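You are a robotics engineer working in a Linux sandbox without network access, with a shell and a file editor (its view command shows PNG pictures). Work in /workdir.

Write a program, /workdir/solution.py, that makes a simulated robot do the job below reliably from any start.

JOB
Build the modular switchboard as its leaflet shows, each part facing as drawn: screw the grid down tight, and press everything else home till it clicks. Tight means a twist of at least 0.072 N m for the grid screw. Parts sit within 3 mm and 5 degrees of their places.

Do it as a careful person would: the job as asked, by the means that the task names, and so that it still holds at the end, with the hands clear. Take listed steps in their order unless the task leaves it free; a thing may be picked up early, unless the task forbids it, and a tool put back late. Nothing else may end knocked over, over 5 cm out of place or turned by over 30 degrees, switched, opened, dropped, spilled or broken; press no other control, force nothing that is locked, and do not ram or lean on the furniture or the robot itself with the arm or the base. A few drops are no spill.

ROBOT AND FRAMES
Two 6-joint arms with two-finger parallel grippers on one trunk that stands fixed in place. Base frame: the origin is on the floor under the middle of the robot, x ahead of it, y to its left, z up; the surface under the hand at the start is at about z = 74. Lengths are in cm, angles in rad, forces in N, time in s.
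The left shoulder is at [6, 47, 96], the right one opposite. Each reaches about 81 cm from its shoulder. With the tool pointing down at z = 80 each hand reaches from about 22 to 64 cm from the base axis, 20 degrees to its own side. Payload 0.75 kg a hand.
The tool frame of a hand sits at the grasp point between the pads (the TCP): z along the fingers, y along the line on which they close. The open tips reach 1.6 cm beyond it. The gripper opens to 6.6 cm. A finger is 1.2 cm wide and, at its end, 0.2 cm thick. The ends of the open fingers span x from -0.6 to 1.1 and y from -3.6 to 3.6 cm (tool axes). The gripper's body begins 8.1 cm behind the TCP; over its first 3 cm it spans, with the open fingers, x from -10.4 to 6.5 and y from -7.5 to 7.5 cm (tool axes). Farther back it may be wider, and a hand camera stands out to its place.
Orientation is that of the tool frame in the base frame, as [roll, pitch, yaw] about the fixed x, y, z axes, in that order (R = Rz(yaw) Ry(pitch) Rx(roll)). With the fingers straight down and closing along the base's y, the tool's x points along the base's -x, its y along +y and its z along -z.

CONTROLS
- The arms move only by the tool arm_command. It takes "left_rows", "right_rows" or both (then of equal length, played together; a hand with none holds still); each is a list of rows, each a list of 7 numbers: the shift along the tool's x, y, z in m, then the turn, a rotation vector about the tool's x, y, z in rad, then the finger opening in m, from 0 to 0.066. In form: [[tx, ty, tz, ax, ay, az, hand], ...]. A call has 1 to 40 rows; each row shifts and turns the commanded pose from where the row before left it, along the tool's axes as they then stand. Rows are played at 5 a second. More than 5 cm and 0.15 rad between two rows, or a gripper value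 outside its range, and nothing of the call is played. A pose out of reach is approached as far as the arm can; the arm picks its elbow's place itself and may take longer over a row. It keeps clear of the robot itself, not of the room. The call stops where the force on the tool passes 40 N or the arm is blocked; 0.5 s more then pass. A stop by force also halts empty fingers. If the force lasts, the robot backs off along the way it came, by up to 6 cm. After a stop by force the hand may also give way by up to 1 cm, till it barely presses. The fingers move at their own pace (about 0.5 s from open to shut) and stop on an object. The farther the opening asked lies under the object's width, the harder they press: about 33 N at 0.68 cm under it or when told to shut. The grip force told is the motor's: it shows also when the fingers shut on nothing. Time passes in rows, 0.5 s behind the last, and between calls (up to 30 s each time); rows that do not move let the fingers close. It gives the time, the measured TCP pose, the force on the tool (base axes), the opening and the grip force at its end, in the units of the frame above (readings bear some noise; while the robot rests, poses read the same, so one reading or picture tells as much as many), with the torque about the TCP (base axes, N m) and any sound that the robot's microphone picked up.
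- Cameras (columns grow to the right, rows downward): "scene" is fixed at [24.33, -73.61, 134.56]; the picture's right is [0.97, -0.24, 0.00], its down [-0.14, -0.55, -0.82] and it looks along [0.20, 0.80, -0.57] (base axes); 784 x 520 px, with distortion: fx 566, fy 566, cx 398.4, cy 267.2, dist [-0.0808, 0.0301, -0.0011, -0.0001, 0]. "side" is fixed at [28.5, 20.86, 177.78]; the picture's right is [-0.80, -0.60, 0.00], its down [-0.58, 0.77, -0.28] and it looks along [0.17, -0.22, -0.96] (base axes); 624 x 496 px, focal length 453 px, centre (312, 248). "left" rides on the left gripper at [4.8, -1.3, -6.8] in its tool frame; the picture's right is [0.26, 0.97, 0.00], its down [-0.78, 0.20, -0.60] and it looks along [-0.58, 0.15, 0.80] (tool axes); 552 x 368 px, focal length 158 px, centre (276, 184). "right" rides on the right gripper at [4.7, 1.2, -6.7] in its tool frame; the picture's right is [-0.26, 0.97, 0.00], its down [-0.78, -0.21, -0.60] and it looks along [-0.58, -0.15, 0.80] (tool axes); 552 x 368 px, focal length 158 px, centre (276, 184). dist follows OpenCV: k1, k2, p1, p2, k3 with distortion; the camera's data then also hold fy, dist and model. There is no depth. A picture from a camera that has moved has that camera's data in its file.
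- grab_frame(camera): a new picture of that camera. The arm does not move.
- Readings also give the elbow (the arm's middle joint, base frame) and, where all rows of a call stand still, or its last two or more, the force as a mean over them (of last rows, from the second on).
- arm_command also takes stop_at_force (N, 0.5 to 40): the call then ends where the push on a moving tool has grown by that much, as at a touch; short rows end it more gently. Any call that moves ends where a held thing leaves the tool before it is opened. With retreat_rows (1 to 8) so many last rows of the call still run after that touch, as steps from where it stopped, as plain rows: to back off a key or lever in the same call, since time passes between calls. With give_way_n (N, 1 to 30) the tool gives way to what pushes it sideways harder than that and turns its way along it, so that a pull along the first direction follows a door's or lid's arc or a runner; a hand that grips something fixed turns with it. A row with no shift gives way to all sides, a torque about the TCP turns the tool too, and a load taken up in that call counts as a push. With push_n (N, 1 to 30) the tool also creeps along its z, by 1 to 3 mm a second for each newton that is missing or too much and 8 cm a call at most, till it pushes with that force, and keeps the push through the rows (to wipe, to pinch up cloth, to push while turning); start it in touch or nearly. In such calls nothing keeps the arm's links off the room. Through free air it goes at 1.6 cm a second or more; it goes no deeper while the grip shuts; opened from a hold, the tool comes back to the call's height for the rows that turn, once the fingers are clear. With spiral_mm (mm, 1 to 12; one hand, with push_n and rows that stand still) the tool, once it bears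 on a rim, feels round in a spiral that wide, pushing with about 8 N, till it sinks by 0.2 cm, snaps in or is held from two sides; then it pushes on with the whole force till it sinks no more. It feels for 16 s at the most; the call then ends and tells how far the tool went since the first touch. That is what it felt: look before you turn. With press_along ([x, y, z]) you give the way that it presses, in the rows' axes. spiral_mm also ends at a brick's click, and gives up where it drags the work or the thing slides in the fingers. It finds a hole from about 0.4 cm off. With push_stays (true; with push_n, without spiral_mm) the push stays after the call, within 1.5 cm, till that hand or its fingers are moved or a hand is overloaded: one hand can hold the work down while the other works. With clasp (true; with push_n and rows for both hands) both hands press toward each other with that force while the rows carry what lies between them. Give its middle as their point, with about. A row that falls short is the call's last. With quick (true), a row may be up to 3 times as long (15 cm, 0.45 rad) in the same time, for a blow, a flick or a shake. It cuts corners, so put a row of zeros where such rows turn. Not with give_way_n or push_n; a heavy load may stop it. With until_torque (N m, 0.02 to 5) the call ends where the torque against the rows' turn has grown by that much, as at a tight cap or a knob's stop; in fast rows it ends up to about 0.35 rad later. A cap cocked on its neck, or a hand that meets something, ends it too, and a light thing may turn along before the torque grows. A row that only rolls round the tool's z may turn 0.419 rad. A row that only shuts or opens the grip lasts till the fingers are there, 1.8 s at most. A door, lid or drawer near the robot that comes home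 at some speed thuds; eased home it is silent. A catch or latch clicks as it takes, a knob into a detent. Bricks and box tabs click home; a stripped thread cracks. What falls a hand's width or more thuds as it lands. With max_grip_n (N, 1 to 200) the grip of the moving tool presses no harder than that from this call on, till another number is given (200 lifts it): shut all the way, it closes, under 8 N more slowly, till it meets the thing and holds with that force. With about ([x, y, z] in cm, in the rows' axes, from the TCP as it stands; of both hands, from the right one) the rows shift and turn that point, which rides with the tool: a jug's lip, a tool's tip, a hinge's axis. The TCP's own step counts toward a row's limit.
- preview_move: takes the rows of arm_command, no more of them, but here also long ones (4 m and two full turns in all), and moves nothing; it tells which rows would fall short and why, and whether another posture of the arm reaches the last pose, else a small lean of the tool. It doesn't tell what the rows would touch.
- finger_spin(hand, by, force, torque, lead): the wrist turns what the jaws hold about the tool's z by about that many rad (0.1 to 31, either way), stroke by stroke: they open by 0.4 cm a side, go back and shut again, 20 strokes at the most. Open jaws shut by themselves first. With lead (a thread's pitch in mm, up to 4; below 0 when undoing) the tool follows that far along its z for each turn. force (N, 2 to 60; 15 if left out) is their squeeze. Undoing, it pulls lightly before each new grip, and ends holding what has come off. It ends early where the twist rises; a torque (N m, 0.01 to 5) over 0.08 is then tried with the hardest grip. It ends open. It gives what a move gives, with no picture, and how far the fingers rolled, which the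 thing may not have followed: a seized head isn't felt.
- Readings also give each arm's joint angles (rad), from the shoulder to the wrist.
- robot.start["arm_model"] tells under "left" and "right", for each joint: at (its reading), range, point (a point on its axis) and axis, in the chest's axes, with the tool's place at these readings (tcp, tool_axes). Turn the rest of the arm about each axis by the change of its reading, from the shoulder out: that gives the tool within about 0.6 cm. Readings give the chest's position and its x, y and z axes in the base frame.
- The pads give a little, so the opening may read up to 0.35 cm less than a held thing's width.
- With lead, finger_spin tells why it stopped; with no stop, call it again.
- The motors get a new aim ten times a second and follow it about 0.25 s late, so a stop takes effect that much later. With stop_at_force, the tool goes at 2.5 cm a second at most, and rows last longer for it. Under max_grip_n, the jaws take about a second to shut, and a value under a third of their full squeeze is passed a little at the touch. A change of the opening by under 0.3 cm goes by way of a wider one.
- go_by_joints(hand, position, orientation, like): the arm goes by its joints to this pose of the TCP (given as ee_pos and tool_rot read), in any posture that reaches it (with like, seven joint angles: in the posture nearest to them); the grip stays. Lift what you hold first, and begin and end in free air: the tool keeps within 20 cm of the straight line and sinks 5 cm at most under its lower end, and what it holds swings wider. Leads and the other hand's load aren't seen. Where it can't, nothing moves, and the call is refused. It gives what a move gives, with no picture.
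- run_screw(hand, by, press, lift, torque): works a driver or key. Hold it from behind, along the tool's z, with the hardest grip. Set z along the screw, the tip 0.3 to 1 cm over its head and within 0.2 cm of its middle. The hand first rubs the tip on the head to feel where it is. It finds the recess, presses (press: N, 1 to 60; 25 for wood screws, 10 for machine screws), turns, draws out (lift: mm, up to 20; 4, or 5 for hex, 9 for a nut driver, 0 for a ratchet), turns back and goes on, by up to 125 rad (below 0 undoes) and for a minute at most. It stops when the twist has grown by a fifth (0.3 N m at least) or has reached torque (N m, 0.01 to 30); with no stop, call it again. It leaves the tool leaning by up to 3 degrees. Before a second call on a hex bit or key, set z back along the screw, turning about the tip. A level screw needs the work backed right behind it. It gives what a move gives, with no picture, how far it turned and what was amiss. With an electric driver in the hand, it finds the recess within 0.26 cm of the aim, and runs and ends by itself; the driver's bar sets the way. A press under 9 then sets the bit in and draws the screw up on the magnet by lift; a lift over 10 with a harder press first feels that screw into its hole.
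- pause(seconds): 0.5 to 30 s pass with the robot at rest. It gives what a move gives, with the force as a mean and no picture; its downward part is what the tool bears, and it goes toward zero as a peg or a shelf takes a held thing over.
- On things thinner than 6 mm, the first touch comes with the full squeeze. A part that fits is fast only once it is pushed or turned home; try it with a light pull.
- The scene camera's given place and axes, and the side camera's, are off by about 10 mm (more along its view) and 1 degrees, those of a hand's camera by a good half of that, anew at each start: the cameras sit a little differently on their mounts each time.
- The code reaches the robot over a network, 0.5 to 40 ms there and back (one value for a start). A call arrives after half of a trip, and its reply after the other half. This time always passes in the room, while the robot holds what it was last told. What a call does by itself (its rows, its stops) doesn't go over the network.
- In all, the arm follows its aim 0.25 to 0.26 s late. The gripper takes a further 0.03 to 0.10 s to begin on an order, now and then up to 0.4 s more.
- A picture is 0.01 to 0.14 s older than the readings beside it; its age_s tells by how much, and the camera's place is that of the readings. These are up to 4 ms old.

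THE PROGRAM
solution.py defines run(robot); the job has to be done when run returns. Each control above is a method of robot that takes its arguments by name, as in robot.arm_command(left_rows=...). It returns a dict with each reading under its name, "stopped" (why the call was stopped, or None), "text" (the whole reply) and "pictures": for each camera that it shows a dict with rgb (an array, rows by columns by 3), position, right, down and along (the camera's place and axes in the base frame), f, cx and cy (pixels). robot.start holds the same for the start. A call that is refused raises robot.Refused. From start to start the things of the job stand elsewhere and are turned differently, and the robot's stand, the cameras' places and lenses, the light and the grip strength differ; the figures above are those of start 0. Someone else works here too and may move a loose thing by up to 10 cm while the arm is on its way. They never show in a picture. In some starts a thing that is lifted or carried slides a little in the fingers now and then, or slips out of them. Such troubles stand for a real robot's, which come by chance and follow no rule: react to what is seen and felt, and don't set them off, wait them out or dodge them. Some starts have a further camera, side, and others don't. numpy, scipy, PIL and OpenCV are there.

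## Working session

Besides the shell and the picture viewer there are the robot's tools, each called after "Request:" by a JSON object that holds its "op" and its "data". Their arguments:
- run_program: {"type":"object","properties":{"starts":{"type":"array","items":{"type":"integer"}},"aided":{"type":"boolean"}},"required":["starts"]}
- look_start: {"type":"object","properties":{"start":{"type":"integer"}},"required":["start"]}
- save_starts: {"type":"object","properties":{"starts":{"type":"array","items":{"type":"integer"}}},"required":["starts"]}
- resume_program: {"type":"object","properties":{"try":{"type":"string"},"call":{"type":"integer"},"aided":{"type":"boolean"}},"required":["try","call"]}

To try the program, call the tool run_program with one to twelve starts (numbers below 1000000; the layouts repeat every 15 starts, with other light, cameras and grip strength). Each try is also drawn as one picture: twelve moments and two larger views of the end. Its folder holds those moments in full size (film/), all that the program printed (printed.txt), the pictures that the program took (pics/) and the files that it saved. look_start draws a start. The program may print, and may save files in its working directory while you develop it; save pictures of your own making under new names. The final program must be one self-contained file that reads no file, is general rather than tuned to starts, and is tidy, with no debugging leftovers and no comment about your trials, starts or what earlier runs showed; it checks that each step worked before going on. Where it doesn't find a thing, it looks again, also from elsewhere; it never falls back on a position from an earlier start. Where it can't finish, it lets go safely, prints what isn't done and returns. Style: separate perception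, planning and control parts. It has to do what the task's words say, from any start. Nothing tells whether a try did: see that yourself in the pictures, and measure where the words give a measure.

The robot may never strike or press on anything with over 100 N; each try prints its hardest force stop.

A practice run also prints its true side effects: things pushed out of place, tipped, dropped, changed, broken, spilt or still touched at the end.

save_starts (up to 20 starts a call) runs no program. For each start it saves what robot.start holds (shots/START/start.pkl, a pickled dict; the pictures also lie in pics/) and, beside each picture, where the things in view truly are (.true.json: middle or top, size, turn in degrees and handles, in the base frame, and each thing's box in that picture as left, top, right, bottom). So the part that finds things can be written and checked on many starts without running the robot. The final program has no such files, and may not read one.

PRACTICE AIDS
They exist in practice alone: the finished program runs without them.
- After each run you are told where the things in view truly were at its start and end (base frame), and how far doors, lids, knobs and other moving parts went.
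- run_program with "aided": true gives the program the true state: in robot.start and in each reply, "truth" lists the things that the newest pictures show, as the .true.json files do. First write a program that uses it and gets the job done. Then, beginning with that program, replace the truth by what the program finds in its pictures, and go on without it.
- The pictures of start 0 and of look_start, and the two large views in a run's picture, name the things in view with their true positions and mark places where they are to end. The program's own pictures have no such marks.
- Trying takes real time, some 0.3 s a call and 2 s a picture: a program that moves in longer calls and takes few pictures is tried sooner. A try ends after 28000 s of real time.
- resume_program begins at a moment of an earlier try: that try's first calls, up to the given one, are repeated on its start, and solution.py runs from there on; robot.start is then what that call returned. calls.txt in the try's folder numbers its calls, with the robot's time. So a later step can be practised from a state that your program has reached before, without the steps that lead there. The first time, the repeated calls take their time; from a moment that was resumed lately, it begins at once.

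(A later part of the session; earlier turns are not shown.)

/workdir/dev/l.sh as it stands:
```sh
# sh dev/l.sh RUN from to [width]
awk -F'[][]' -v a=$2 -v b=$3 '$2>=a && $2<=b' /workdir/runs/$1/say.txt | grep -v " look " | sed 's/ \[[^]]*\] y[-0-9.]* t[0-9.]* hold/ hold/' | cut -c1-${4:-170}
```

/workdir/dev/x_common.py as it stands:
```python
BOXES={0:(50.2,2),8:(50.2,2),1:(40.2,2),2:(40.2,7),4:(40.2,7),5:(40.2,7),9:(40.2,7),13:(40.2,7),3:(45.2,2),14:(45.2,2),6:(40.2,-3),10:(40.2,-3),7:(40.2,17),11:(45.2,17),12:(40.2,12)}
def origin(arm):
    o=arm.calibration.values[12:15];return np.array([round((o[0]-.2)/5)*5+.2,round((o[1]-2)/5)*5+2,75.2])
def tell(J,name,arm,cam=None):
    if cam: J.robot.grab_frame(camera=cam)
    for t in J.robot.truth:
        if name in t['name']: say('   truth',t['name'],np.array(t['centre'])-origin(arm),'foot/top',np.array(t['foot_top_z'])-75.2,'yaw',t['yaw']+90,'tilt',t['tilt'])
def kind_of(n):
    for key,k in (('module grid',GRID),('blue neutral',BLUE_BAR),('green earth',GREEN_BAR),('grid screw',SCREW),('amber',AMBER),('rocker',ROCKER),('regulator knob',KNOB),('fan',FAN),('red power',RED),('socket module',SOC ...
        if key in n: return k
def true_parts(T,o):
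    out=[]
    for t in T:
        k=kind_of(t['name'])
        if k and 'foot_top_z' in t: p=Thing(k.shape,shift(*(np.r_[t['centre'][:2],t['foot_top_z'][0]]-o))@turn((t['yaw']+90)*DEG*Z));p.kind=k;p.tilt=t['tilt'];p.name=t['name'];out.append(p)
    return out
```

```bash
cd /workdir && sed -n 420,720p src/c_perception.py
```

```text
def outline_matches(field, points, ways, sector, count):
    """The places (from the field's corner) and the yaws within the sector at which an outline lies best."""
    radius = abs(points).max()
    stride = 4 if radius > 8 else 1
    cell = stride * CELL
    field = field.reshape(len(field) // stride, stride, -1, stride).mean((1, 3))
    half = int(radius / cell) + 3
    yaws = np.linspace(0, sector, int(sector * radius / (2.5 * cell)) + 1, endpoint=False)
    best, best_yaw = np.full(field.shape, -1.0, np.float32), np.zeros(field.shape)
    for yaw in yaws:
        spots, pattern = points * np.exp(1j * yaw) / cell, np.zeros((2 * half + 1,) * 2, np.complex64)
        np.add.at(pattern, tuple(np.round([spots.real, spots.imag]).astype(int) + half), -ways ** 2 * np.exp(2j * yaw))
        match = sum(cv2.filter2D(np.ascontiguousarray(of(field)), -1, np.ascontiguousarray(of(pattern)),
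                                 borderType=cv2.BORDER_CONSTANT) for of in (np.real, np.imag)) / len(points)
        best, best_yaw = np.maximum(best, match), np.where(match > best, yaw, best_yaw)
    peaks = np.argwhere((best == cv2.dilate(best, np.ones((13, 13)))) & (best > 0.2 / stride ** 0.5))
    peaks = peaks[np.argsort(-best[tuple(peaks.T)])[:count]]
    return [(peak * cell + (cell - CELL) / 2, best_yaw[tuple(peak)]) for peak in peaks]


def nearest_pictures(pictures, thing, count):
    points = apply(thing.pose, thing.shape.surface())
    worth = np.array([p.shows(points).mean() / length(p.eye - points.mean(0)) ** 2 for p in pictures])
    return [pictures[i] for i in np.argsort(-worth)[:count] if worth[i] > max(0.25 * worth.max(), 3e-4)]


def examine(pictures, kind, pose, others, habit=0.0):
    """Fits a part of this kind near the pose and turns it the right way round. Gives it with a mark of about 1.

    The habit is by how much another way round must look better than the given one.
    """
    pictures = nearest_pictures(pictures, Thing(kind.shape, pose), 6)
    turns = kind.turns(kind.outlines)[:kind.outlines // kind.symmetry]
    if min(colour_miss(pictures, Part(kind, pose @ t), others) for t in turns) > 0.66:
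        return 0.0, None
    tilt = 0.01 if tilt_of(pose) < 0.05 or kind is DRIVER else 0.1
    scale = pictures[0].focal / length(pictures[0].eye - pose[:3, 3])
    reaches = [reach for reach in (9, 6, 4) if reach < scale * (0.3 + 0.04 * kind.shape.radius)] + [3, 2]
    about_foot = lever(-HANDLE * pose[:3, 2] * (kind is DRIVER))
    covariance = about_foot @ spread(0.3, 0.3, 0.04 + tilt, tilt, tilt, 0.1) @ about_foot.T
    fits = [locate(pictures, Thing(kind.shape, pose @ shift(z=along)), covariance, reaches, others)
            for along in ((0, 0.8, -0.8, 1.6) if kind is DRIVER else (0,))]
    pose = max(fits, key=lambda fit: fit.share).pose
    unhidden = sum(len(edge_points(picture, Thing(kind.shape, pose), [])[0]) for picture in pictures)
    marked = []
    for t in turns:
        fit = locate(pictures, Thing(kind.shape, pose @ t), covariance / 4, [2], others)
        part = Part(kind, fit.pose)
        part.evidence = FACING_SIGNS[kind](pictures, part, others) if kind in FACING_SIGNS and tilt_of(pose) < 0.5 else 0.0
        marked.append((fit.found / max(fit.sought + 3, 0.75 * unhidden) + 0.25 - colour_miss(pictures, part, others), part))
    return max(marked, key=lambda entry: entry[0] + 0.1 * entry[1].evidence + habit * (entry is marked[0]))


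def recognise(pictures, part, others):
    """Looks for a known part within a few millimetres of its pose. Gives a mark, and the part as it is seen."""
    best = 0.0, None
    for x, y in ((0, 0), (0, 0.5), (0, -0.5), (0.5, 0), (-0.5, 0)):
        mark, seen = examine(pictures, part.kind, shift(x, y) @ part.pose, others, habit=0.1)
        if mark > best[0] + 0.04:
            best = mark, seen
        if best[0] > 0.95:
            break
    return best


def overlap(part, others):
    core = apply(part.pose, (part.shape.surface() + part.shape.surface().mean(0)) / 2)
    return any(other.distance(core).min() < 0 or part.distance(apply(other.pose, other.shape.centres)).min() < 0
               for other in others)


def can_rest(part, things):
    """Whether something bears the part, and nothing else takes up its room."""
    footprint = apply(part.pose, part.shape.surface())
    footprint[:, 2] = footprint[:, 2].min()
    return min(thing.distance(footprint).min() for thing in things) < 0.3 and not overlap(part, things)


def find_parts(pictures, kinds, areas, things):
    """Finds parts of these kinds, each at most as often as it is listed, that rest on the areas (low, high, z)."""
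    found, fields = [], {}
    for _, group in itertools.groupby(sorted(kinds, key=lambda k: -k.shape.radius), lambda k: k.shape.radius > 2.5):
        wanted, marked, known = list(group), [], [*things, *found]
        for kind, area in itertools.product(dict.fromkeys(wanted), range(len(areas))):
            low, high, z = np.subtract(areas[area][0], 4), np.add(areas[area][1], 4), areas[area][2]
            rest, outlines = (lying_poses(kind)[0], 1) if kind is DRIVER else (shift(), kind.outlines)
            height, points, ways = top_outline(kind.shape, rest)
            if (area, height) not in fields:
                fields[area, height] = edge_field(pictures, low, high, z + height, known)
            count = int(np.clip(np.prod(high - low) / 60, 4, 14))
            for place, yaw in outline_matches(fields[area, height], points, ways, 2 * np.pi / outlines, count):
                if (place > 3).all() and (place < high - low - 3).all():
                    marked.append(examine(pictures, kind, shift(*low + place, z) @ turn(yaw * Z) @ rest, known))
        for mark, part in sorted(marked, key=lambda entry: -entry[0]):
            if mark > 0.4: part.mark = mark  #dbg
            if mark > SURE and part.kind in wanted and can_rest(part, [*things, *found]):
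                wanted.remove(part.kind)
                found.append(part)
    return found


def ground_under(points, things):
    """The points, set down from high above onto the things."""
    sky, low = 1e5 * Z, points * [1, 1, 0] + TABLE_Z * Z
    fractions = np.minimum(np.min([thing.meets(sky, low) for thing in things], 0), 1)
    return sky + fractions[:, None] * (low - sky)


def rested(kind, pose, things):
    """The pose, set level on what bears it if it is nearly so."""
    for rest in (shift(), *lying_poses(kind)[:1]):
        if abs(tilt_of(pose) - tilt_of(rest)) < 0.4 / kind.shape.radius:
            hinge = unit(np.cross(Z, pose[:3, 2])) * (tilt_of(rest) - tilt_of(pose))
            level = nudged(pose @ shift(*kind.shape.middle), np.r_[0, 0, 0, hinge]) @ shift(*-kind.shape.middle)
            feet = apply(level, kind.shape.edges[:, 0])
            gap = (feet - ground_under(feet, things))[:, 2].min()
            if abs(gap) < 0.4 and not kind.plate:
                return shift(z=-gap) @ level
    return pose


def strange_edges(picture, things, width):
    """The edges that none of the things explains, widened to so many pixels, as cosines and sines of twice their angle."""
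    slopes = cv2.Scharr(picture.rgb, -1, 0, 1, scale=1 / 32) - 1j * cv2.Scharr(picture.rgb, -1, 1, 0, scale=1 / 32)
    squares = np.einsum("ijk,ijk->ij", slopes, slopes)
    strange = np.ones(squares.shape, np.float32)
    for thing in things:
        points = edge_points(picture, thing, [other for other in things if other is not thing], 2.0)[0]
        strange[tuple(np.round(picture.project(points)).astype(int).T[::-1])] = 0
    squares *= cv2.erode(strange, np.ones((5, 5))) / (abs(squares) + 60)
    wide = cv2.dilate(np.dstack([squares.real, squares.imag, -squares.real, -squares.imag]), np.ones((width, width)))
    return cv2.GaussianBlur(wide[..., :2] - wide[..., 2:], (0, 0), width / 3)


def evidence_in_space(pictures, points, cell, colours, things):
    """For each point, how much the pictures speak for an edge through it along each of the WAYS, and for each colour."""
    forms, matches, weights = np.zeros((len(points), 3, 3)), np.zeros((len(points), len(colours))), 0.3
    for picture in pictures:
        weight = picture.shows(points) * np.minimum(15 / length(points - picture.eye), 1) ** 2
        weight[weight > 0] *= ~picture.blocked(points[weight > 0], things, -cell / 2)
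        seen, weights = np.flatnonzero(weight), weights + weight
        pixels = picture.project(points[seen])
        width = 2 * int(0.7 * cell * picture.focal / length(points.mean(0) - picture.eye)) + 1
        edges = strange_edges(picture, things, max(width, 3))[tuple(np.round(pixels).astype(int).T[::-1])] @ [1, -1j]
        slants = (pixels - picture.middle) @ [1, 1j] / picture.focal
        images = picture.camera[:3, :2] @ [1, 1j] - slants[:, None] * picture.camera[:3, 2]
        edges *= weight[seen] / (1 + abs(slants) ** 2 / 2)
        forms[seen] += (edges[:, None, None] * images[:, None] * images[..., None]).real
        errors = ((picture.tones(points[seen]) - picture.mat_tone)[:, None] - colours[:, :3] + [0.4, 0, 0])
        matches[seen] += weight[seen, None] * 3 / (3 + length(errors / (colours[:, 3:] + [0.3, 0.07, 0.02])) ** 2)
    edges = forms.reshape(-1, 9) @ (WAYS[:, None] * WAYS[..., None]).reshape(-1, 9).T
    return np.float32(np.c_[edges, matches].T / weights)


def tumbles(kind, step):
    """All turns of a part that differ in outline, about a step apart; a plate does not turn over."""
    count = round(np.pi / 2 / step)
    for tilt in np.linspace(0, np.pi, 2 * count + 1)[:count // 2 + 2 if kind.plate else None]:
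        spins = max(4 * round(count * np.sin(tilt)) // kind.outlines * (kind.outlines < ROUND), 1)
        for spin, yaw in itertools.product(kind.turns(spins * kind.outlines)[:spins], kind.turns(4 * count)):
            yield yaw @ turn(tilt * X) @ spin


def guess_fallen(pictures, kind, around, reach, things):
    """Poses, the likeliest first, in which a part may have fallen onto the things within reach of a point."""
    shape, spots = kind.shape, np.array(kind.patches)
    radius = length(shape.high - shape.middle)
    cell = 0.22 * np.sqrt(radius)
    rim, half = int(radius / cell) + 2, int(reach / cell)
    across = cell * np.arange(-half - rim, half + rim + 1)
    heights = np.arange(TABLE_Z - cell, FACE + min(2 * radius, 7), cell)
    points = lattice(around[0] + across, around[1] + across, heights)
    strides = np.array([len(across) * len(heights), len(heights), 1])
    colours, hues = np.unique(spots[:, 6:], axis=0, return_inverse=True)
    evidence = evidence_in_space(pictures, points, cell, colours, things).ravel()
    ground = np.repeat(np.float32(ground_under(points[::len(heights)], things)[:, 2] - heights[0]), len(heights))
    columns = lattice(*[np.arange(rim, rim + 2 * half + 1)] * 2, [0]).astype(int) @ strides
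    guesses = []
    for rotation in tumbles(kind, min(2.4 * cell / radius, 0.4)):
        pose = rotation @ shift(*-shape.middle)
        eyes = apply(inverse(pose), ring(3 * radius, 5 * radius))
        edges = shape.outline(eyes.mean(0))
        ends = np.cumsum(length(edges[:, 1] - edges[:, 0]))
        index, fractions = np.divmod(np.interp(np.arange(0.5, 80) / 80 * ends[-1], np.r_[0, ends], range(len(ends) + 1)), 1)
        starts, stops = edges[index.astype(int)].transpose(1, 0, 2)
        samples = starts + fractions[:, None] * (stops - starts)
        shown = sum(~shape.hides(eye, samples) for eye in eyes) ** 2
        facing = np.maximum(spots[:, 3:6] @ pose[2, :3] + 0.4, 0)
        weights = np.r_[shown / shown.sum(), 0.7 * facing / facing.sum()].astype(np.float32)
        layers = np.r_[abs((stops - starts) @ pose[:3, :3].T @ WAYS.T).argmax(1), len(WAYS) + hues.ravel()]
        offsets = layers * len(points) + np.round(apply(pose, np.r_[samples, spots[:, :3]]) / cell).astype(int) @ strides
        feet = apply(pose, samples[::2])
        rises = (ground[np.round(0.8 * feet[:, :2] / cell).astype(int) @ strides[:2, None] + columns] - feet[:, 2:]).max(0)
        places = columns + np.round(rises / cell).astype(int)
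        scores = weights[weights > 0] @ evidence.take(offsets[weights > 0, None] + places, mode="clip")
        best = scores.argmax()
        guesses.append((scores[best], shift(*points[columns[best]] + rises[best] * Z) @ pose))
    return sorted(guesses, key=lambda guess: -guess[0])


def find_fallen(pictures, kind, around, reach, things):
    """Looks for a part that lies anyhow within reach of a point. Gives the best mark, and the part as it is seen."""
    tried, marked = [], [(0.0, None)]
    for _, pose in guess_fallen(pictures, kind, around, reach, things):
        corners, guess = apply(pose, kind.shape.corners()), Thing(kind.shape, pose)
        nearest = nearest_pictures(pictures, guess, 4)
        if nearest and all(length(corners - other).mean() > 0.6 * np.sqrt(kind.shape.radius) for other in tried):
            tried.append(corners)
            fit = locate(nearest, guess, spread(0.4, 0.4, 0.4, 0.15, 0.15, 0.15), (7, 5, 4, 3), things)
            if fit.share > 0.45 and can_rest(Thing(kind.shape, fit.pose), things):
                marked.append(examine(pictures, kind, rested(kind, fit.pose, things), things))
            if len(tried) == 25 or marked[-1][0] > 0.95:
                break
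    find_fallen.marked = marked  #dbg
    return max(marked, key=lambda entry: entry[0])


def specks(picture, points, window):
    """How much the picture, at a lattice of points, stands out from the ground within a window of them."""
    rgb = picture.colours(picture.project(points))
    change = np.log((rgb + 8) / (cv2.medianBlur(np.uint8(rgb), window) + 8.0)) @ TONES
    return np.float32(np.clip(length(change * [1, 1.5, 1.5]) - 0.08, 0, 0.5) * picture.shows(points))


def match_screw(pictures, point, things):
    """Fits a screw's silhouette to the specks near a point. Gives a mark of about 1, and the screw as it is seen."""
    cell, offsets, views = 0.08, lattice(*[np.linspace(-0.8, 0.8, 17)] * 3), []
    for picture in pictures:
        if picture.shows(point[None])[0] and not picture.blocked(point[None], things)[0]:
            across = unit(np.cross(point - picture.eye, X))
            axes = np.array([across, unit(np.cross(point - picture.eye, across))])
            patch = specks(picture, point + cell * lattice(*[range(-40, 41)] * 2).reshape(81, 81, 2) @ axes, 27)
            views.append((axes, patch, tuple(np.round(offsets @ axes.T / cell + 20).astype(int).T)))
    if len(views) < 2:
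        return 0.0, None
    drums = [np.array(circle(r, z - h) + circle(r, z + h))[:, 0] for _, _, z, r, _, h, _ in SCREW.shape.solids]
    marked = []
    for rotation in tumbles(SCREW, 0.17):
        pose, marks = rotation @ shift(*-SCREW.shape.middle), 0
        for axes, patch, places in views:
            figure = np.zeros((41, 41), np.float32)
            for rims in drums:
                cv2.fillConvexPoly(figure, cv2.convexHull(np.int32(apply(pose, rims) @ axes[::-1].T / cell + 20.5)), 1)
            match = cv2.matchTemplate(patch, cv2.GaussianBlur(figure, (0, 0), 1.3), cv2.TM_CCOEFF_NORMED)
            marks = marks + (0.3 * match + 0.7 * cv2.dilate(match, np.ones((5, 5))))[places] / len(views)
        marked.append((marks.max(), shift(*point + offsets[marks.argmax()]) @ pose))
    mark, pose = max(marked, key=lambda entry: entry[0])
    return mark, Part(SCREW, rested(SCREW, pose, things))


def find_screws(pictures, around, reach, things):
    """Looks for screws that lie anyhow within reach of a point. Gives the likeliest ones, each after its mark."""
    axis = np.arange(-reach - 2, reach + 2, 0.2)
    points = ground_under(lattice(around[0] + axis, around[1] + axis, [0]), things) + 0.35 * Z
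    total, weights = 0, 0.3
    for picture in pictures:
        weight = picture.shows(points) * ~picture.blocked(points, things) * (15 / length(points - picture.eye)) ** 2
        total, weights = total + weight * specks(picture, points.reshape(len(axis), -1, 3), 11).ravel(), weights + weight
    total = (total / weights).reshape(len(axis), -1)
    alone = cv2.GaussianBlur(total, (0, 0), 2) - 2 * cv2.GaussianBlur(total, (0, 0), 6)
    peaks = np.flatnonzero(alone == cv2.dilate(alone, np.ones((11, 11))))
    peaks = peaks[abs(points[peaks, :2] - around[:2]).max(1) < reach]
    peaks = peaks[np.argsort(-alone.ravel()[peaks])[:6]]
    find_screws.peaks = points[peaks], alone.ravel()[peaks]  #dbg
    return sorted((match_screw(pictures, point, things) for point in points[peaks]), key=lambda entry: -entry[0])


def locate_held(picture, shape, holds):
    """Fits the pose, in the tool's frame, of the part between the fingers.

    It is near one of the given holds, unless it has slid or swung. Gives the fit and the hold to expect from now on.
    """
    tool, tiny = picture.tool, shape.high[0] < 0.5
    axes = np.kron(np.eye(2), tool[:3, :3]) @ lever(holds[0][:3, 3] - PAD)

    def fitted(hold, play, reaches):
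        covariance = axes @ spread(play, 0.04, play, 0.07 if tiny else 0.02, 0.3 * play, 0.02) @ axes.T
        fit = locate([picture], Thing(shape, tool @ hold), covariance, reaches)
        return replace(fit, pose=inverse(tool) @ fit.pose)

    def moved(xs, zs, pitches):
        return [fitted(shift(*PAD + [x, 0, z]) @ turn(pitch * Y) @ shift(*-PAD) @ hold, 0.16, reaches)
                for x, z, pitch in lattice(xs, zs, pitches)]

    def merit(fit):
        odds = 0.25 * abs(difference(fit.pose, hold)[4]) - (fit is still) * (0.08 if tiny else 0.025)
        return fit.contrast / max(fit.sought, still.sought, 1) - odds

    reaches = (6, 4, 3, 2) if shape.radius > 3 else (3, 2)
    sways = [shift(*PAD) @ turn(angle * X) @ shift(*-PAD) for angle in ((0, -0.1, 0.1) if tiny else (0,))]
    still, hold = max(((fitted(sway @ hold, 0.08, reaches), hold) for hold in holds for sway in sways),
                      key=lambda pair: pair[0].score)
    best = max([still, *moved(np.linspace(-0.6, 0.6, 5), [0, 0.3] if tiny else [-0.3, 0, 0.3, 0.6], [0])], key=merit)
    if best.share < (0.55 if tiny else 0.92):
        swings = np.array([-4, -3, -2, -1, 1, 2, 3, 4]) * min(0.12, 0.5 / shape.radius)
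        best = max([best, *moved([0], [-0.3, 0], swings), *moved([-0.4, 0.4], [0, 0.4], swings[[1, 3, 4, 6]])], key=merit)
    return best, (hold if best is still and shape.radius < 3 else best.pose)
```

```bash
cd /workdir && sh dev/l.sh 067_start81 440 1010 190 | grep -v -E "align|stroke|dab|above|pull|  look" | head -60; grep -n "def snaps" -A22 dev/S.py
```

```text
[445] identify grid screw [0.03 -5.84 1.36] y100.0 t60.0 [(0.0, None), (np.float32(0.66), '[1.4 -6.45 1.76] y-80.0 t20.0')]
[451] lost white rocker switch [-6.5 -15.21 0.02] y156.6 t0.1
[460] identify grid screw [-2.12 -24.73 3.7 ] y-50.0 t80.6 [(0.23, '[-2.6 -24.78 3.67] y-49.3 t80.9'), (np.float32(0.53), '[-2.22 -25.21 2.6 ] y-60.0 t60.0')]
[478] identify grid screw [-11.7 -22.98 2.04] y40.0 t170.0 [(0.0, None), (0.0, None)]
[493] identify grid screw [13.18 -7.38 -0.03] y170.0 t50.0 [(0.14, '[13.27 -7.42 -0.04] y171.9 t51.1'), (0.0, None)]
[504] identify grid screw [13.5 9.29 0.29] y0.0 t80.0 [(0.4, '[13.27 9.21 0.27] y0.6 t86.5'), (0.0, None)]
[518] identify grid screw [ 5. -18.4 1.4] y140.0 t120.0 [(0.14, '[ 4.88 -18.32 1.38] y139.8 t120.8'), (0.0, None)]
[530] identify grid screw [9.5 15.9 1.15] y-90.0 t90.0 [(0.28, '[9.56 16.56 1.17] y-90.4 t88.9'), (np.float32(0.67), '[7.07 15.92 1.54] y60.0 t70.0')]
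[542] identify grid screw [15.77 -28.72 0.5 ] y0.0 t0.0 [(0.75, '[15.79 -28.73 0.48] y0.0 t0.0'), (np.float32(0.59), '[16.64 -27.76 1.06] y-80.0 t100.0')]
[563] identify grid screw [16.39 -27.7 1.53] y-90.0 t130.0 [(0.27, '[16.5 -27.44 1.49] y-87.7 t129.0'), (np.float32(0.59), '[15.03 -27.45 0.69] y80.0 t80.0')]
[577] identify grid screw [9.6 19.92 3.6 ] y180.0 t120.0 [(0.52, '[10.1 19.86 3.69] y180.0 t117.6'), (np.float32(0.82), '[10.25 22.07 2.39] y-10.0 t80.0')]
[577] found grid screw [10.25 22.07 2.39] y-10.0 t80.0 0.0
[577] lost grid screw [10.25 22.07 2.39] y-10.0 t80.0
[577] FAILURE no hand can take the grid screw where it lies
[598] identify white rocker switch [-4.48 -17.61 0.89] y100.0 t85.0 [(0.87, '[-4.55 -17.55 0.99] y99.4 t84.8'), (0.88, '[-4.55 -17.55 1. ] y99.4 t84.9')]
[598] found white rocker switch [-4.55 -17.55 0.99] y99.4 t84.8 0.0
[618] identify grid screw [7.95 20.06 -0.63] y110.0 t50.0 [(0.09, '[8.48 20.06 -0.63] y109.7 t50.2'), (0.0, None)]
[630] identify grid screw [10.8 21.92 2.38] y-12.0 t80.7 [(0.37, '[10.83 22.44 2.34] y-13.2 t83.9'), (0.0, None)]
[639] identify grid screw [12.58 21.88 0.57] y10.0 t50.0 [(0.09, '[12.47 21.86 0.59] y9.4 t48.3'), (np.float32(0.79), '[12.75 22.03 1.64] y10.0 t70.0')]
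[639] found grid screw [12.75 22.03 1.64] y10.0 t70.0 0.0
[639] lost grid screw [12.75 22.03 1.64] y10.0 t70.0
[639] FAILURE no hand can take the grid screw where it lies
[659] identify grid screw [5.66 20.12 0.26] y120.0 t10.0 [(0.0, None), (0.0, None)]
[672] identify grid screw [16.5 10.8 0.35] y-90.0 t90.0 [(0.0, None), (np.float32(0.44), '[14.22 10.03 -0.41] y130.0 t80.0')]
[705] identify grid screw [6. 20.32 0.26] y40.0 t10.0 [(0.33, '[6.44 20.1 0.27] y39.7 t11.3'), (0.0, None)]
[717] identify grid screw [8.45 32.73 3.99] y170.0 t100.0 [(0.15, '[8.87 32.6 4. ] y172.6 t101.2'), (np.float32(0.69), '[8.57 33.55 3.34] y80.0 t110.0')]
[762] identify grid screw [-1.47 6.67 4.09] y-70.0 t60.0 [(0.29, '[-1.44 7.11 4.1 ] y-68.3 t64.0'), (np.float32(0.53), '[-1.95 6.9 2.9 ] y10.0 t20.0')]
[776] identify grid screw [4.9 7.16 0.92] y0.0 t10.0 [(0.0, None), (np.float32(0.57), '[5.4 8.45 2.3 ] y0.0 t70.0')]
[794] identify grid screw [13.35 -16.75 2.04] y-110.0 t170.0 [(0.0, None), (np.float32(0.78), '[14.06 -18.39 1.65] y-170.0 t90.0')]
[794] found grid screw [14.06 -18.39 1.65] y-170.0 t90.0 0.0
[797] confirm white rocker switch 1.16 <-4 2 1|0.3 -0.1 -0.3> 12.0
[797] PLAN white rocker switch [-0.21 -29.37 -0. ] y-0.4 t0.4 right 5.5 [-7.6 -15.5 0. ] y-120.0 t0.0 tool [-0.21 -29.06 4.13] y89.6 t0.4 [-7.31 -15.67 4.13] y-30.0 t0.0
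[800] confirm white rocker switch 1.15 <-2 -6 4|-0.2 -0.1 0.3> 6.16
[803] confirm white rocker switch 1.17 <-0 -1 3|0.0 -0.0 -0.0> 9.18
[805] at <-1 -5 -3|-0.2 0.0 -0.1> [4.2 -0.1 -3.2]
[808] held 73 73 <-1 2 44|-0.3 0.5 0.1> w 4.37
[815] set down <0 6 7|0.1 0.1 0.0> [-0.5 0.5 7.1]
[817] PLAN white rocker switch [12.07 -18.98 0.01] y-124.4 t0.5 right 6.91 [-10.6 -9.5 0. ] y90.0 t0.0 tool [12.33 -19.19 4.14] y-34.4 t0.5 [-10.94 -9.5 4.13] y180.0 t0.0
[820] confirm white rocker switch 1.12 <-8 0 3|-0.1 0.0 -1.3> 0.32
[823] confirm white rocker switch 1.1 <-0 1 2|1.3 0.4 -180.0> 6.69
[825] at <6 -3 -0|0.0 -0.0 -0.0> [-5.1 -2.9 0. ]
[828] held 72 77 <2 -1 -2|-0.1 -0.1 -0.0> w 4.37
[836] set down <5 8 6|0.1 -0.3 -0.1> [-3.8 -5.1 4.5]
[838] PLAN grey bell push [ 5.92 -19.3 -0.04] y78.4 t0.1 right 5.0 [-4.6 -35. 0. ] y90.0 t0.0 tool [ 6.24 -19.37 4.09] y-11.6 t0.1 [-4.26 -35. 4.13] y-0.0 t0.0
[841] confirm grey bell push 1.11 <-0 -5 4|-0.0 -0.1 0.4> 0.0
[844] confirm grey bell push 1.09 <2 1 4|-0.1 0.0 -0.0> 0.0
[846] at <-4 0 -8|-0.0 0.1 0.1> [-3.1 -2.1 2. ]
[849] held 76 79 <-1 1 1|-0.5 -0.2 -0.1> w 4.37
[856] set down <5 9 6|0.1 -0.1 0.4> [-4.3 -0.6 5.5]
[858] PLAN grid screw [14.06 -18.39 1.65] y-170.0 t90.0 right 32.65 [ 2.9 -38. 0. ] y0.0 t0.0 tool [13.55 -16.26 2.72] y-65.0 t42.0 [ 2.9 -36.93 2.2 ] y90.0 t48.0
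[861] confirm grid screw 0.0
[861] lost grid screw [14.06 -18.39 1.65] y-170.0 t90.0
[861] FAILURE the grid screw is not where it was
[880] identify grid screw [ 6.72 -26.61 4.71] y-30.0 t150.0 [(0.34, '[ 6.8 -26.7 4.81] y-30.4 t147.6'), (np.float32(0.6), '[ 6.07 -27.55 4.82] y170.0 t170.0')]
[893] identify grid screw [15.78 -28.75 0.49] y-0.0 t0.0 [(0.7, '[15.78 -28.71 0.51] y0.0 t0.0'), (np.float32(0.62), '[16.68 -27.95 0.89] y-90.0 t90.0')]
[905] identify grid screw [13.25 -5.37 0.24] y10.0 t70.0 [(0.19, '[13.27 -5.25 0.25] y8.9 t71.4'), (0.0, None)]
[914] identify grid screw [17.4 -7.55 1.06] y180.0 t110.0 [(0.09, '[16.8 -7.57 1.05] y178.4 t109.6'), (0.0, None)]
[929] identify grid screw [-2.12 -17.77 1.83] y30.0 t70.0 [(0.66, '[-2.25 -18.18 1.84] y27.6 t71.6'), (0.0, None)]
[950] identify grid screw [-1.92 -3.06 12.64] y-13.4 t143.4 [(0.34, '[-1.88 -3.05 12.72] y-11.6 t138.0'), (np.float32(0.36), '[-1.6 -3.64 10.93] y-160.0 t40.0')]
[971] identify grid screw [-3.03 -15.26 0.7 ] y-80.0 t60.0 [(0.4, '[-3.42 -15.51 0.7 ] y-82.1 t63.5'), (0.0, None)]
163:def snaps(run,tag=None,calls=None):
164-    """(call, tag, builder, picture, extra) as dumped by snap() in a run"""
165-    LG=readlog(run);f=open(f'/workdir/runs/{run}/snaps.pkl','rb')
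166-    while True:
167-        try: i,t,blob=pickle.load(f)
168-        except EOFError: return
169-        if (tag and t!=tag) or (calls is not None and i not in calls): continue
170-        R=Replayer(LG,i-1);u=pickle.Unpickler(io.BytesIO(blob));u.persistent_load=lambda k:R if k=='robot' else None if k=='none' else eval(k);J,x=u.load()
171-        p=J.arm.picture();p.raw=LG[i][2]['pictures'][J.arm.side]['rgb'];p.truth=R.truth;p.origin=origin(J.arm);R.i-=1
172-        yield i,t,J,p,x
173-def helds(kind=None):
174-    for d in pickle.load(open('/workdir/dev/held.pkl','rb')):
175-        if kind is None or d['kind']==kind.name:
176-            raw=cv2.imdecode(d['png'],1);p=Picture(dict(rgb=raw,f=d['f'],cx=276,cy=184),None,d['w'],d['mount'],d['camera']);p.raw=raw
177-            p.__dict__.update({k:d[k] for k in('run','call','holds','pose','purchase','side','true')});p.kind={'screwdriver':DRIVER,'socket':SOCKET}.get(d['kind']) or kind_of(d['kind']);yield p
178-def cal_pictures(LG,side):
179-    """arm (with mount learnt) and the list of (reply, grab reply) of its pictures from find_box on"""
180-    a=Arm(Stub(LG[0][2]),side,set());L=[];last=None
181-    for n,kw,r in LG[1:]:
182-        if isinstance(r,str): continue
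183-        if n!='grab_frame': last=r
184-        elif kw['camera']==side:
185-            r=copy.deepcopy(r)
```

```bash
cd /workdir && grep -h "stopped" runs/067_start8[36]/say.txt | grep -v "torque" | cut -c1-200; sh dev/l.sh 067_start83 936 1432 170 | grep -v -E "  turn|^\[[0-9]*\] +turn" | head -90
```

```text
[387] ! w 0.0 stopped (right hand): the held thing left the tool
[567] ! w 0.0 stopped (left hand): the held thing left the tool
[1411] ! w 2.4 stopped in row 1 (left hand): the force on the tool passed its limit at 40 N (the readings are from after the stop)
[251] ! w 2.79 stopped in row 1 (left hand): the force on the tool passed its limit at 40 N (the readings are from after the stop)
[498] ! w 0.0 stopped in row 13 (left hand): the held thing left the tool
[663] ! w 1.43 stopped in row 4 (left hand): the arm was blocked (hand on something outside)
[936] SEAT 8 tighten a grid screw call 936 t 1266.8
[948] head [-0.01 9.01 4.97] 30 61 [array([ 5., -13., 11.]), array([-11., -14., 9.])]
[955] tip 0.84 3.2 <-13 -16 -0|0.7 0.4 0.0> [-0.05 -0.31 3.51] 0.85 308 404
[962] tip 0.84 1.6 <8 -21 12|-2.5 2.1 0.0> [0.08 -0.38 1.83] 0.93 259 320
[964] REFUSED go_by_joints it found no way there; nothing moved
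[966] REFUSED go_by_joints it found no way there; nothing moved
[971] no tip
[977] REFUSED go_by_joints it found no way there; nothing moved
[979] tip 0.84 1.6 <-6 24 -10|2.4 -2.2 0.0> [-0.04 0.17 1.58] 0.94 262 322
[981] REFUSED go_by_joints it found no way there; nothing moved
[983] REFUSED go_by_joints it found no way there; nothing moved
[988] tip 0.84 0.8 <0 9 -8|-1.3 1.3 -0.0> [0.12 0.06 0.79] 0.85 321 404
[1009] friction [0.19 0.17 0.17 0.15 0.11 0.04 0.13 0.09 0.08 0.04 0.04 0. 0.01 0.06 0.11 0.11 0.1 0.12 0.11 0.14 0.12]
[1016] tip -0.84 0.8 <-13 -9 4|-1.4 -1.5 -0.0> [-0.03 -0.14 0.94] 0.92 254 325
[1023] tip -0.84 0.8 <-0 1 -5|-0.9 0.6 -0.0> [0.02 -0.11 1. ] 0.89 301 405
[1030] REFUSED go_by_joints it found no way there; nothing moved
[1032] tip 0.84 0.8 <-0 -6 6|-2.3 1.9 -0.0> [0.06 -0.1 0.9 ] 0.91 267 330
[1037] REFUSED go_by_joints it found no way there; nothing moved
[1042] tip 0.84 0.8 <-9 -19 3|1.7 -2.0 -0.0> [-0.22 -0.17 0.48] 0.6 335 408
[1049] no tip
[1052] REFUSED go_by_joints it found no way there; nothing moved
[1057] tip 0.84 1.6 <4 8 6|-1.6 1.8 0.0> [0.02 0.03 1.66] 0.85 325 409
[1063] REFUSED go_by_joints it found no way there; nothing moved
[1065] no tip
[1072] tip 0.84 1.6 <4 -19 7|-2.2 1.6 -0.0> [0.06 -0.23 1.83] 0.86 321 409
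[1079] no tip
[1088] no tip
[1088] FAILURE the screwdriver's tip does not come over the screw
[1101] set down <8 -17 67|-0.3 -0.3 0.0> [-4.3 0.6 7.7]
[1103] PLAN driver -19.22 [-4. 13.15 2.84] [[-1. 0. 0. ] [15.84 0. 0.38]] [0.36 0.58 1.76 0.06 0.8 1.84]
[1106] confirm screwdriver 0.91 <5 -11 -0|0.0 0.0 0.0> 0.0
[1109] confirm screwdriver 0.8 <8 3 3|-0.1 0.0 0.4> 0.0
[1111] at <3 -10 4|-0.0 -0.1 -0.3> [4.7 -1.7 -4.3]
[1114] held 60 81 <13 -1 -35|0.4 -1.0 -0.2> w 3.0
[1126] head [0.02 9.02 5.04] 37 64 [array([ 4., -11., 10.]), array([-12., -14., 9.])]
[1133] tip 0.84 3.2 <16 0 4|0.8 -1.0 0.0> [0.25 -0.02 3.21] 0.87 299 385
[1140] tip 0.84 1.6 <-8 13 1|-0.6 0.6 0.0> [-0.12 0.15 1.69] 0.9 261 326
[1142] REFUSED go_by_joints it found no way there; nothing moved
[1144] REFUSED go_by_joints it found no way there; nothing moved
[1149] tip 0.84 0.8 <-2 7 -21|-0.6 0.6 0.0> [-0.02 0. 0.46] 0.82 313 392
[1170] friction [0.19 0.14 0.17 0.1 0.13 0.12 0.07 0.08 0.05 0.01 0.04 0.02 0.09 0.06 0.06 0.1 0.11 0.09 0.12 0.14 0.1 ]
[1179] tip -0.84 0.8 <-15 -19 7|-1.3 -1.2 0.0> [-0.25 -0.17 1.13] 0.87 252 324
[1186] tip -0.84 0.8 <18 5 -63|-0.1 -0.5 -0.0> [0.1 -0.02 0.28] 0.85 292 385
[1194] tip 0.84 0.8 <11 -20 14|-0.1 -0.0 -0.0> [0.01 -0.17 0.98] 0.91 262 324
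[1195] REFUSED go_by_joints it found no way there; nothing moved
[1197] REFUSED go_by_joints it found no way there; nothing moved
[1199] REFUSED go_by_joints it found no way there; nothing moved
[1227] REFUSED go_by_joints it found no way there; nothing moved
[1229] REFUSED go_by_joints it found no way there; nothing moved
[1234] tip 0.84 0.8 <9 19 7|0.2 -0.4 0.0> [-0.04 0.26 0.83] 0.87 307 387
[1266] REFUSED go_by_joints it found no way there; nothing moved
[1268] tip 0.84 0.8 <4 7 -9|0.0 -0.5 0.0> [0.04 0.09 0.67] 0.75 251 323
[1269] REFUSED go_by_joints it found no way there; nothing moved
[1272] REFUSED go_by_joints it found no way there; nothing moved
[1305] tip 0.84 0.8 <-1 3 14|0.5 -0.2 0.0> [0.2 -0.27 1.34] 0.86 305 386
[1313] SEAT 9 put the screwdriver back call 1313 t 1812.3
[1326] set down <11 10 51|0.2 -0.4 0.0> [-7.1 3.6 10.4]
[1329] confirm screwdriver 0.86 <11 22 1|-0.0 0.0 0.9> 0.0
[1329] PLAN driver -3.62 [-3.89 13.37 2.85] [[-0.91 0. -0.42] [17.74 0. 8.69]] [0.07 0.59 1.89 0.72 0.81 1.05]
[1332] confirm screwdriver 0.64 <-7 5 2|-0.0 -0.0 -0.5> 0.0
[1335] confirm screwdriver 0.63 <1 3 0|0.0 0.0 0.2> 0.0
[1337] at <4 5 3|0.1 -0.1 0.0> [-0.2 1.1 5.1]
[1340] held 51 58 <5 9 1|1.0 -1.8 0.5> w 2.62
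[1348] set down <1 3 76|-0.0 -0.1 -0.1> [-5.9 2.3 9. ]
[1351] confirm screwdriver 0.81 <-4 -17 5|0.0 -0.0 0.2> 0.0
[1351] PLAN driver -5.12 [-4.04 12.98 2.9 ] [[-0.91 0. -0.42] [17.74 0. 8.69]] [0.08 0.57 1.92 0.77 0.75 0.98]
[1354] confirm screwdriver 0.71 <-30 -33 1|-0.0 -0.0 -1.0> 0.0
[1357] confirm screwdriver 0.67 <17 39 3|-0.0 0.0 0.5> 0.0
[1359] at <5 5 11|-0.1 -0.0 0.0> [-5.2 0.7 2.5]
[1362] held 57 60 <-0 -11 1|1.0 -1.8 -0.1> w 2.73
[1370] set down <-13 -0 65|0.2 -0.1 -0.3> [-7.2 1.9 6.4]
[1373] confirm screwdriver 0.79 <-13 -11 -1|0.0 -0.0 0.1> 0.0
[1373] PLAN driver -4.43 [-4.13 13.04 2.83] [[-0.91 0. -0.42] [17.74 0. 8.69]] [0.08 0.62 1.83 0.67 0.87 1.11]
[1376] confirm screwdriver 0.75 <37 -30 7|-0.0 0.0 2.2> 0.0
[1379] confirm screwdriver 0.66 <-21 33 1|-0.0 -0.0 -0.7> 0.0
[1382] at <5 -4 11|-0.2 -0.2 -0.2> [1.7 0.3 4.6]
[1383] width 1.94
[1385] FAILURE the fingers missed the screwdriver
[1386] PLAN driver -4.96 [-3.98 13.07 2.92] [[-0.91 0. -0.42] [17.74 0. 8.69]] [0.08 0.56 1.94 0.79 0.74 0.98]
[1389] confirm screwdriver 0.69 <18 1 -1|0.0 -0.0 0.8> 0.0
[1392] confirm screwdriver 0.81 <-2 1 -8|-0.0 -0.0 0.1> 0.0
[1396] at <-4 2 17|-0.3 0.1 0.1> [-11.3 4.4 15.3]
[1397] width 1.92
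[1399] FAILURE the fingers missed the screwdriver
[1400] PLAN driver -4.29 [-3.82 13.09 2.83] [[-0.91 0. -0.42] [17.74 0. 8.69]] [0.08 0.56 1.96 0.8 0.72 0.98]
[1403] confirm screwdriver 0.7 <7 -7 0|-0.0 0.0 -0.2> 0.0
[1406] confirm screwdriver 0.82 <-1 0 -0|-0.0 -0.0 0.2> 0.0
[1410] at <1 3 19|-0.1 0.2 0.4> [-9.4 3.5 17.2]
[1411] ! w 2.4 stopped in row 1 (left hand): the force on the tool passed its limit at 40 N (the readings are from after the stop)
[1414] held 31 56 <3 43 15|-0.1 -0.5 1.2> w 1.92
```

```bash
cd /workdir && sh dev/l.sh 067_start83 1414 1750 150 | grep -v -E "confirm|align" | awk 'NR<22 || /FAIL|PLAN|push|snap|set down|turned/' ; echo; sh dev/l.sh 067_start75 1178 1300 150 | grep -v -E "confirm|align"; grep -n -i -E "driver|HANDLE|RACK" src/b_models.py
```

```text
[1414] held 31 56 <3 43 15|-0.1 -0.5 1.2> w 1.92
[1422] set down <-15 -0 17|0.0 0.3 -0.2> [-8.9 4.8 1.2]
[1431] grid <1 -26 -0|-0.0 0.0 -0.4> 102 102 [0.01 0.02]
[1431] SEAT 10 fit the amber indicator call 1430 t 1960.1
[1431] PLAN amber indicator [-0.25 -23.25 0.03] y-0.3 t0.1 right 18.0 [-9.1 -15.5 0. ] y-60.0 t0.0 tool [-0.25 -22.92 4.16] y89.7 t0.1 [-8.81 -15.33 4
[1442] at <8 -7 1|-0.3 -0.1 -0.2> [-0.7 -0.4 -2.3]
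[1445] held 72 74 <-9 1 -4|-0.1 -0.5 -0.1> w 4.37
[1452] set down <14 3 7|0.0 -0.2 -0.1> [-0.2 -0.1 6.2]
[1454] PLAN amber indicator [-9.1 -15.5 0. ] y-60.0 t0.0 left 11.83 True tool [-9.29 -15.16 4.11] y-60.0 t36.0 [3.01 5.35 6.66] y-0.4 t36.0
[1465] at <-1 -3 15|0.1 0.1 -0.2> [ 6.8 -11.9 -3.6]
[1468] held 70 77 <-2 4 2|-0.2 -0.6 0.0> w 2.08
[1487] lower 1.87 <12 -17 223|-0.6 -0.2 -0.1> [-2.6 2.6 2. ]
[1488] lower 2.62 <5 -8 277|-0.3 -0.2 0.0> [-0.2 0.8 -3.3]
[1501] lower 1.87 <21 -20 225|-0.3 -0.5 0.0> [-0.3 -0.2 2.3]
[1502] lower 2.62 <-19 5 242|0.1 0.2 -0.1> [4.2 -6. -3.9]
[1509] lower 1.87 <6 9 224|0.4 -0.2 -0.0> [-4.6 5.1 6.7]
[1510] lower 2.62 <11 -15 263|-0.1 -0.2 -0.2> [2.9 -3.2 -4.4]
[1516] lower 1.87 <11 -9 222|-0.3 -0.4 -0.1> [-1.1 -0.9 4.3]
[1517] lower 2.62 <6 -1 265|-0.0 -0.2 -0.1> [0.6 0. -4. ]
[1529] lower 1.87 <10 8 223|0.3 -0.3 0.0> [-0.7 2.1 5.4]
[1530] lower 2.62 <1 2 261|0.1 -0.0 0.1> [0.8 -0.2 -3.7]
[1631] FAILURE the amber indicator does not go into its seat
[1639] set down <11 -1 -3|0.2 -0.2 -0.4> [-1.8 2.2 6.5]
[1641] PLAN amber indicator [-7.6 14.5 0. ] y0.0 t0.0 left 4.01 True tool [-7.6 14.65 4.17] y-90.0 t24.0 [3.4 5.49 6.72] y-90.4 t24.0
[1744] ! w 4.37 heard: snap
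[1744] push <2 13 3|0.4 0.1 0.1> [-1.9 2.9 1.4]
[1747] PLAN white rocker switch [-2.71 -15.82 -0.01] y-141.5 t0.2 right 18.64 [-7.6 -17. 0. ] y30.0 t0.0 tool [-2.93 -15.57 4.12] y128.5 t0.2 [-7.43 -

[1178] SEAT 9 put the screwdriver back call 1178 t 1753.6
[1191] set down <-1 -1 36|-0.1 0.2 0.1> [-3.4 1.6 6.1]
[1194] PLAN driver -4.42 [-4.06 13.08 2.83] [[-0.91 0. -0.42] [17.74 0. 8.69]] [0.05 0.62 1.81 0.73 0.89 1.11]
[1202] at <2 8 -1|0.2 -0.1 0.0> [2.9 -0.5 -2.3]
[1205] held 50 62 <-36 -35 97|0.9 -3.0 -0.8> w 2.45
[1213] set down <-1 0 30|0.1 -0.1 -0.1> [7.4 -3.9 -0.2]
[1222] grid <2 2 -1|-0.0 0.0 -0.3> 108 110 [0.01 0.02]
[1222] SEAT 10 fit the amber indicator call 1221 t 1821.9
[1222] PLAN white rocker switch [-10.6 -8. 0. ] y-90.0 t0.0 right 5.0 [-4.6 -26. 0. ] y0.0 t0.0 tool [-10.94 -8. 4.13] y180.0 t0.0 [-4.6 -26.34 4.13] 
[1232] at <-4 2 -8|0.0 0.1 -0.2> [6.4 7.9 -2.4]
[1235] held 70 76 <5 -0 -4|-0.1 -0.9 -0.1> w 4.39
[1243] set down <8 7 0|0.1 -0.1 -0.2> [-5.2 -4. 3.3]
[1245] PLAN amber indicator [10.4 -24.5 0. ] y-60.0 t0.0 right 11.16 [-10.6 -8. 0. ] y-90.0 t0.0 tool [10.48 -24.45 4.18] y30.0 t12.0 [-10.5 -8. 4.18]
[1253] at <2 -7 -8|-0.3 -0.0 0.3> [11.6 4.3 -2. ]
[1256] held 78 78 <3 2 -1|-0.3 -0.2 0.4> w 4.39
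[1263] set down <3 7 8|0.1 0.0 0.1> [-4.4 -7.1 3.7]
[1265] PLAN amber indicator [-10.6 -8. 0. ] y-90.0 t0.0 left 5.54 True tool [-10.87 -8. 4.15] y-0.0 t30.0 [3.4 5.89 6.7 ] y-90.3 t30.0
[1278] at <4 11 4|0.4 -0.1 0.0> [0.6 -2.9 -0.5]
[1281] held 73 77 <-2 -3 -2|0.4 -0.4 -0.4> w 4.39
[1292] lower 1.87 <-4 1 181|-0.1 -0.2 -0.1> [1.2 -0.9 1.6]
[1293] lower 1.5 <-1 -1 165|-0.1 0.1 -0.2> [-7.9 5.4 1.8]
[1294] swung <3 -1 -2|0.2 0.2 0.1>
[1295] lower 0.1 <7 6 75|-0.4 -0.0 0.0> [-4.6 5. 8.8]
[1296] ! w 4.39 heard: snap
[1296] push <12 2 12|0.1 -0.1 0.2> [-0.8 0.3 1. ]
[1299] offset [(50, 51), (29, 53), (18, 57), (33, 60), (28, 66), (33, 76)] <5 -0 4|0.8 0.5 -0.1>
[1299] SEAT 11 fit the white rocker switch call 1298 t 1949.4
[1299] PLAN white rocker switch [-4.6 -26. 0. ] y0.0 t0.0 right 11.25 [-10.6 -8. 0. ] y90.0 t0.0 tool [-4.6 -25.66 4.13] y90.0 t0.0 [-10.94 -8. 4.13] 
146:RACK_TOP, HOLDER_FLOOR = 2.2, 0.5
148:RACK_PLACES = [(-4, 27, RACK_TOP), (11.6, 27, RACK_TOP)]
149:RACKS = both(lambda s: sum((block(5.8, 1.0, 0, z, x, y + 8.5 * s) for x, y, z in RACK_PLACES), []))
150:DRIVER_REST = sum((block(0.3, 0.6, 0, 0.8, x, y) for x in (13.4, 17.2) for y in (-6.5, 8.07)), [])
153:FITTINGS = Shape(solids=CHOCKS + RACKS + DRIVER_REST + HOLDER + PEGS)
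327:HANDLE = 15.5  # from the screwdriver's tip to where the fingers hold it
328:DRIVER = Kind("screwdriver", Shape(
334:DRIVER_LYING = shift(z=1.45) @ turn(-87 * DEG * X) @ shift(z=-HANDLE)
335:DRIVER_RESTING = shift(15.3, HANDLE - 9.7) @ DRIVER_LYING
367:    if kind in (SCREW, DRIVER):
368:        return [SCREW_LYING if kind is SCREW else DRIVER_LYING]
```

```bash
cd /workdir && sh dev/l.sh 067_start86 135 354 150 | grep -v -E "confirm|found" | awk '/align/{n++; if(n%6) next} {print}' | head -90; sh dev/l.sh 067_start86 655 668 150
```

```text
[135] SEAT 1 fit the blue neutral bar call 134 t 187.1
[135] PLAN white rocker switch [-4.29 -34.47 0. ] y-6.4 t0.2 right 8.0 [-10.6 -21.5 0. ] y-90.0 t0.0 tool [-4.62 -34.42 4.14] y173.6 t0.2 [-10.6 -21.1
[143] at <-4 -3 -2|0.1 0.0 -0.1> [4.6 3.3 -2.3]
[146] held 65 74 <-5 2 -6|-0.4 0.6 -0.4> w 2.1
[153] set down <3 -2 -1|0.0 0.1 -0.1> [-2.6 -4.4 2.5]
[155] PLAN socket [ 8.04 -27.54 0.03] y0.1 t0.0 right 10.16 [-1.6 -17. 0. ] y90.0 t0.0 tool [ 8.13 -27.54 4.21] y0.1 t12.0 [-1.6 -16.9 4.18] y90.0 t12
[164] at <4 7 1|-0.2 -0.1 0.1> [-7.8 -6.4 1. ]
[167] held 106 119 <-3 0 1|-0.0 -0.3 0.0> w 4.37
[174] set down <-1 10 6|0.1 -0.1 0.1> [-8.4 -8. 2.5]
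[176] PLAN blue neutral bar [12.06 -20.5 0.05] y0.1 t0.1 right 21.07 [-4.6 -30.5 0. ] y30.0 t0.0 tool [12. -22.95 2. ] y75.1 t29.9 [-3.36 -32.64 1.95]
[184] at <-5 5 -6|0.2 0.1 -0.1> [-2.9 -2. 0.3]
[187] held 56 73 <-9 -6 -6|0.8 0.9 1.1> w 1.7
[194] set down <9 4 19|0.1 0.1 -0.4> [-3.6 -3.4 8.6]
[196] PLAN blue neutral bar [-4.6 -30.5 0. ] y30.0 t0.0 right 15.25 [-9.1 -29. 0. ] y30.0 t0.0 tool [-4.43 -30.79 1.93] y-60.0 t0.0 [-8.93 -29.29 1.93
[204] at <-4 4 -0|0.2 0.1 0.1> [1.4 1.5 -3.2]
[207] held 116 142 <-3 -2 -8|-0.3 -0.4 0.2> w 1.7
[214] set down <7 10 7|0.1 -0.2 0.2> [1.1 1.6 6.4]
[216] PLAN blue neutral bar [-9.1 -29. 0. ] y30.0 t0.0 left 8.18 True tool [-9.17 -28.87 1.97] y-60.0 t24.0 [3. 0.15 2.73] y-90.0 t24.0
[226] at <1 4 -7|0.3 0.1 0.1> [-5.2 10.8 1.2]
[229] held 97 112 <-1 1 -6|-0.3 0.1 0.1> w 1.7
[247] lower 0.47 <6 -2 53|-0.1 -0.1 -0.1> [-3.5 1.2 2.4]
[248] lower 0.1 <2 -5 13|-0.2 -0.2 -0.0> [0.7 -0.3 4.3]
[249] lower 0.05 <-3 -1 13|-0.1 -0.1 -0.1> [-4.9 2.4 1.2]
[250] ! w 1.7 heard: snap
[250] push <5 -4 2|-0.2 0.1 -0.3> [-8.3 5.2 10.7]
[251] ! w 2.79 stopped in row 1 (left hand): the force on the tool passed its limit at 40 N (the readings are from after the stop)
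[254] offset [(118, 122), (70, 122), (79, 118)] <0 -0 7|0.0 0.5 -0.1>
[254] SEAT 2 fit the green earth bar call 253 t 420.1
[254] PLAN green earth bar [17.1 -20.53 0.06] y0.1 t0.1 right 24.93 [-4.6 -30.5 0. ] y30.0 t0.0 tool [16.75 -23.09 1.93] y45.2 t42.0 [-3.25 -32.84 1.8
[264] at <-6 2 -5|-0.0 -0.0 -0.1> [10.5 7.6 -3.7]
[267] hold 1.89 19 53
[267] FAILURE the green earth bar does not sit in the fingers
[276] set down <10 0 9|-0.3 0.0 0.1> [-3.7 -6. 5. ]
[278] PLAN green earth bar [ 8.9 -29. 0. ] y-90.0 t0.0 right 17.59 [-9.1 -29. 0. ] y-150.0 t0.0 tool [ 7.04 -29. 1.93] y-0.0 t0.0 [-10.03 -27.39 1.93]
[281] lost green earth bar [ 8.9 -29. 0. ] y-90.0 t0.0
[281] FAILURE the green earth bar is not where it was
[300] identify green earth bar [ 9.93 -29.91 0.08] y70.1 t0.2 [(0.99, '[ 9.93 -29.91 0.11] y70.1 t0.2'), (0.99, '[ 9.93 -29.91 0.1 ] y-109.9 t0.0')]
[300] PLAN green earth bar [ 9.93 -29.91 0.11] y70.1 t0.2 right 18.57 [-6.1 -27.5 0. ] y-150.0 t0.0 tool [ 7.43 -29.01 1.99] y160.1 t6.0 [-4.77 -29.8 
[308] at <8 -2 9|-0.1 0.0 -0.1> [-7.8 -6.1 1.3]
[311] held 125 155 <4 1 -2|0.1 -0.4 0.4> w 1.7
[319] set down <-1 3 15|-0.1 -0.0 -0.1> [-6.1 -5.4 5.4]
[321] PLAN green earth bar [-6.1 -27.5 0. ] y-150.0 t0.0 left 9.48 True tool [-7.21 -25.57 1.98] y-60.0 t18.0 [-3. 2.23 2.74] y-90.0 t18.0
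[331] at <-10 -4 -7|-0.1 0.2 -0.1> [ 7.2 -10.8 -4.4]
[334] held 82 89 <-3 5 -6|-0.0 0.3 -0.8> w 1.7
[337] align 1.8 0.07 <-6 3 1|-0.1 -0.3 -0.0> box 158 182 hold 78 89 <1 -1 -2|-0.1 0.0 0.1> -0.03
[348] lower 0.47 <-0 -4 56|-0.2 0.1 0.3> [0.8 -0.8 3.1]
[349] lower 0.1 <4 -12 22|-0.2 -0.1 0.1> [-1.1 1. 2.7]
[350] lower 0.05 <-7 -5 10|-0.0 0.1 0.1> [-0.8 -0.2 2. ]
[351] ! w 1.7 heard: snap
[351] push <2 -6 -4|-0.2 0.1 0.0> [-7.6 4.8 9.1]
[354] offset [(102, 104), (75, 104), (64, 103)] <-3 2 8|0.2 0.2 -0.0>
[354] SEAT 3 fit the module grid call 353 t 658.3
[354] PLAN module grid [-4.01 27.06 2.27] y0.0 t0.2 left 0.0 True tool [-4.02 28.52 3.5 ] y90.0 t0.2 [0. 1.46 5.33] y90.0 t0.0
[659] stroke [-0.04 -0.02 -0.04] 4.49 True w 0.63 -1.1 -0.44 [(153.0, 79.3), (20.0, 79.4)]
[663] ! w 1.43 stopped in row 4 (left hand): the arm was blocked (hand on something outside)
```

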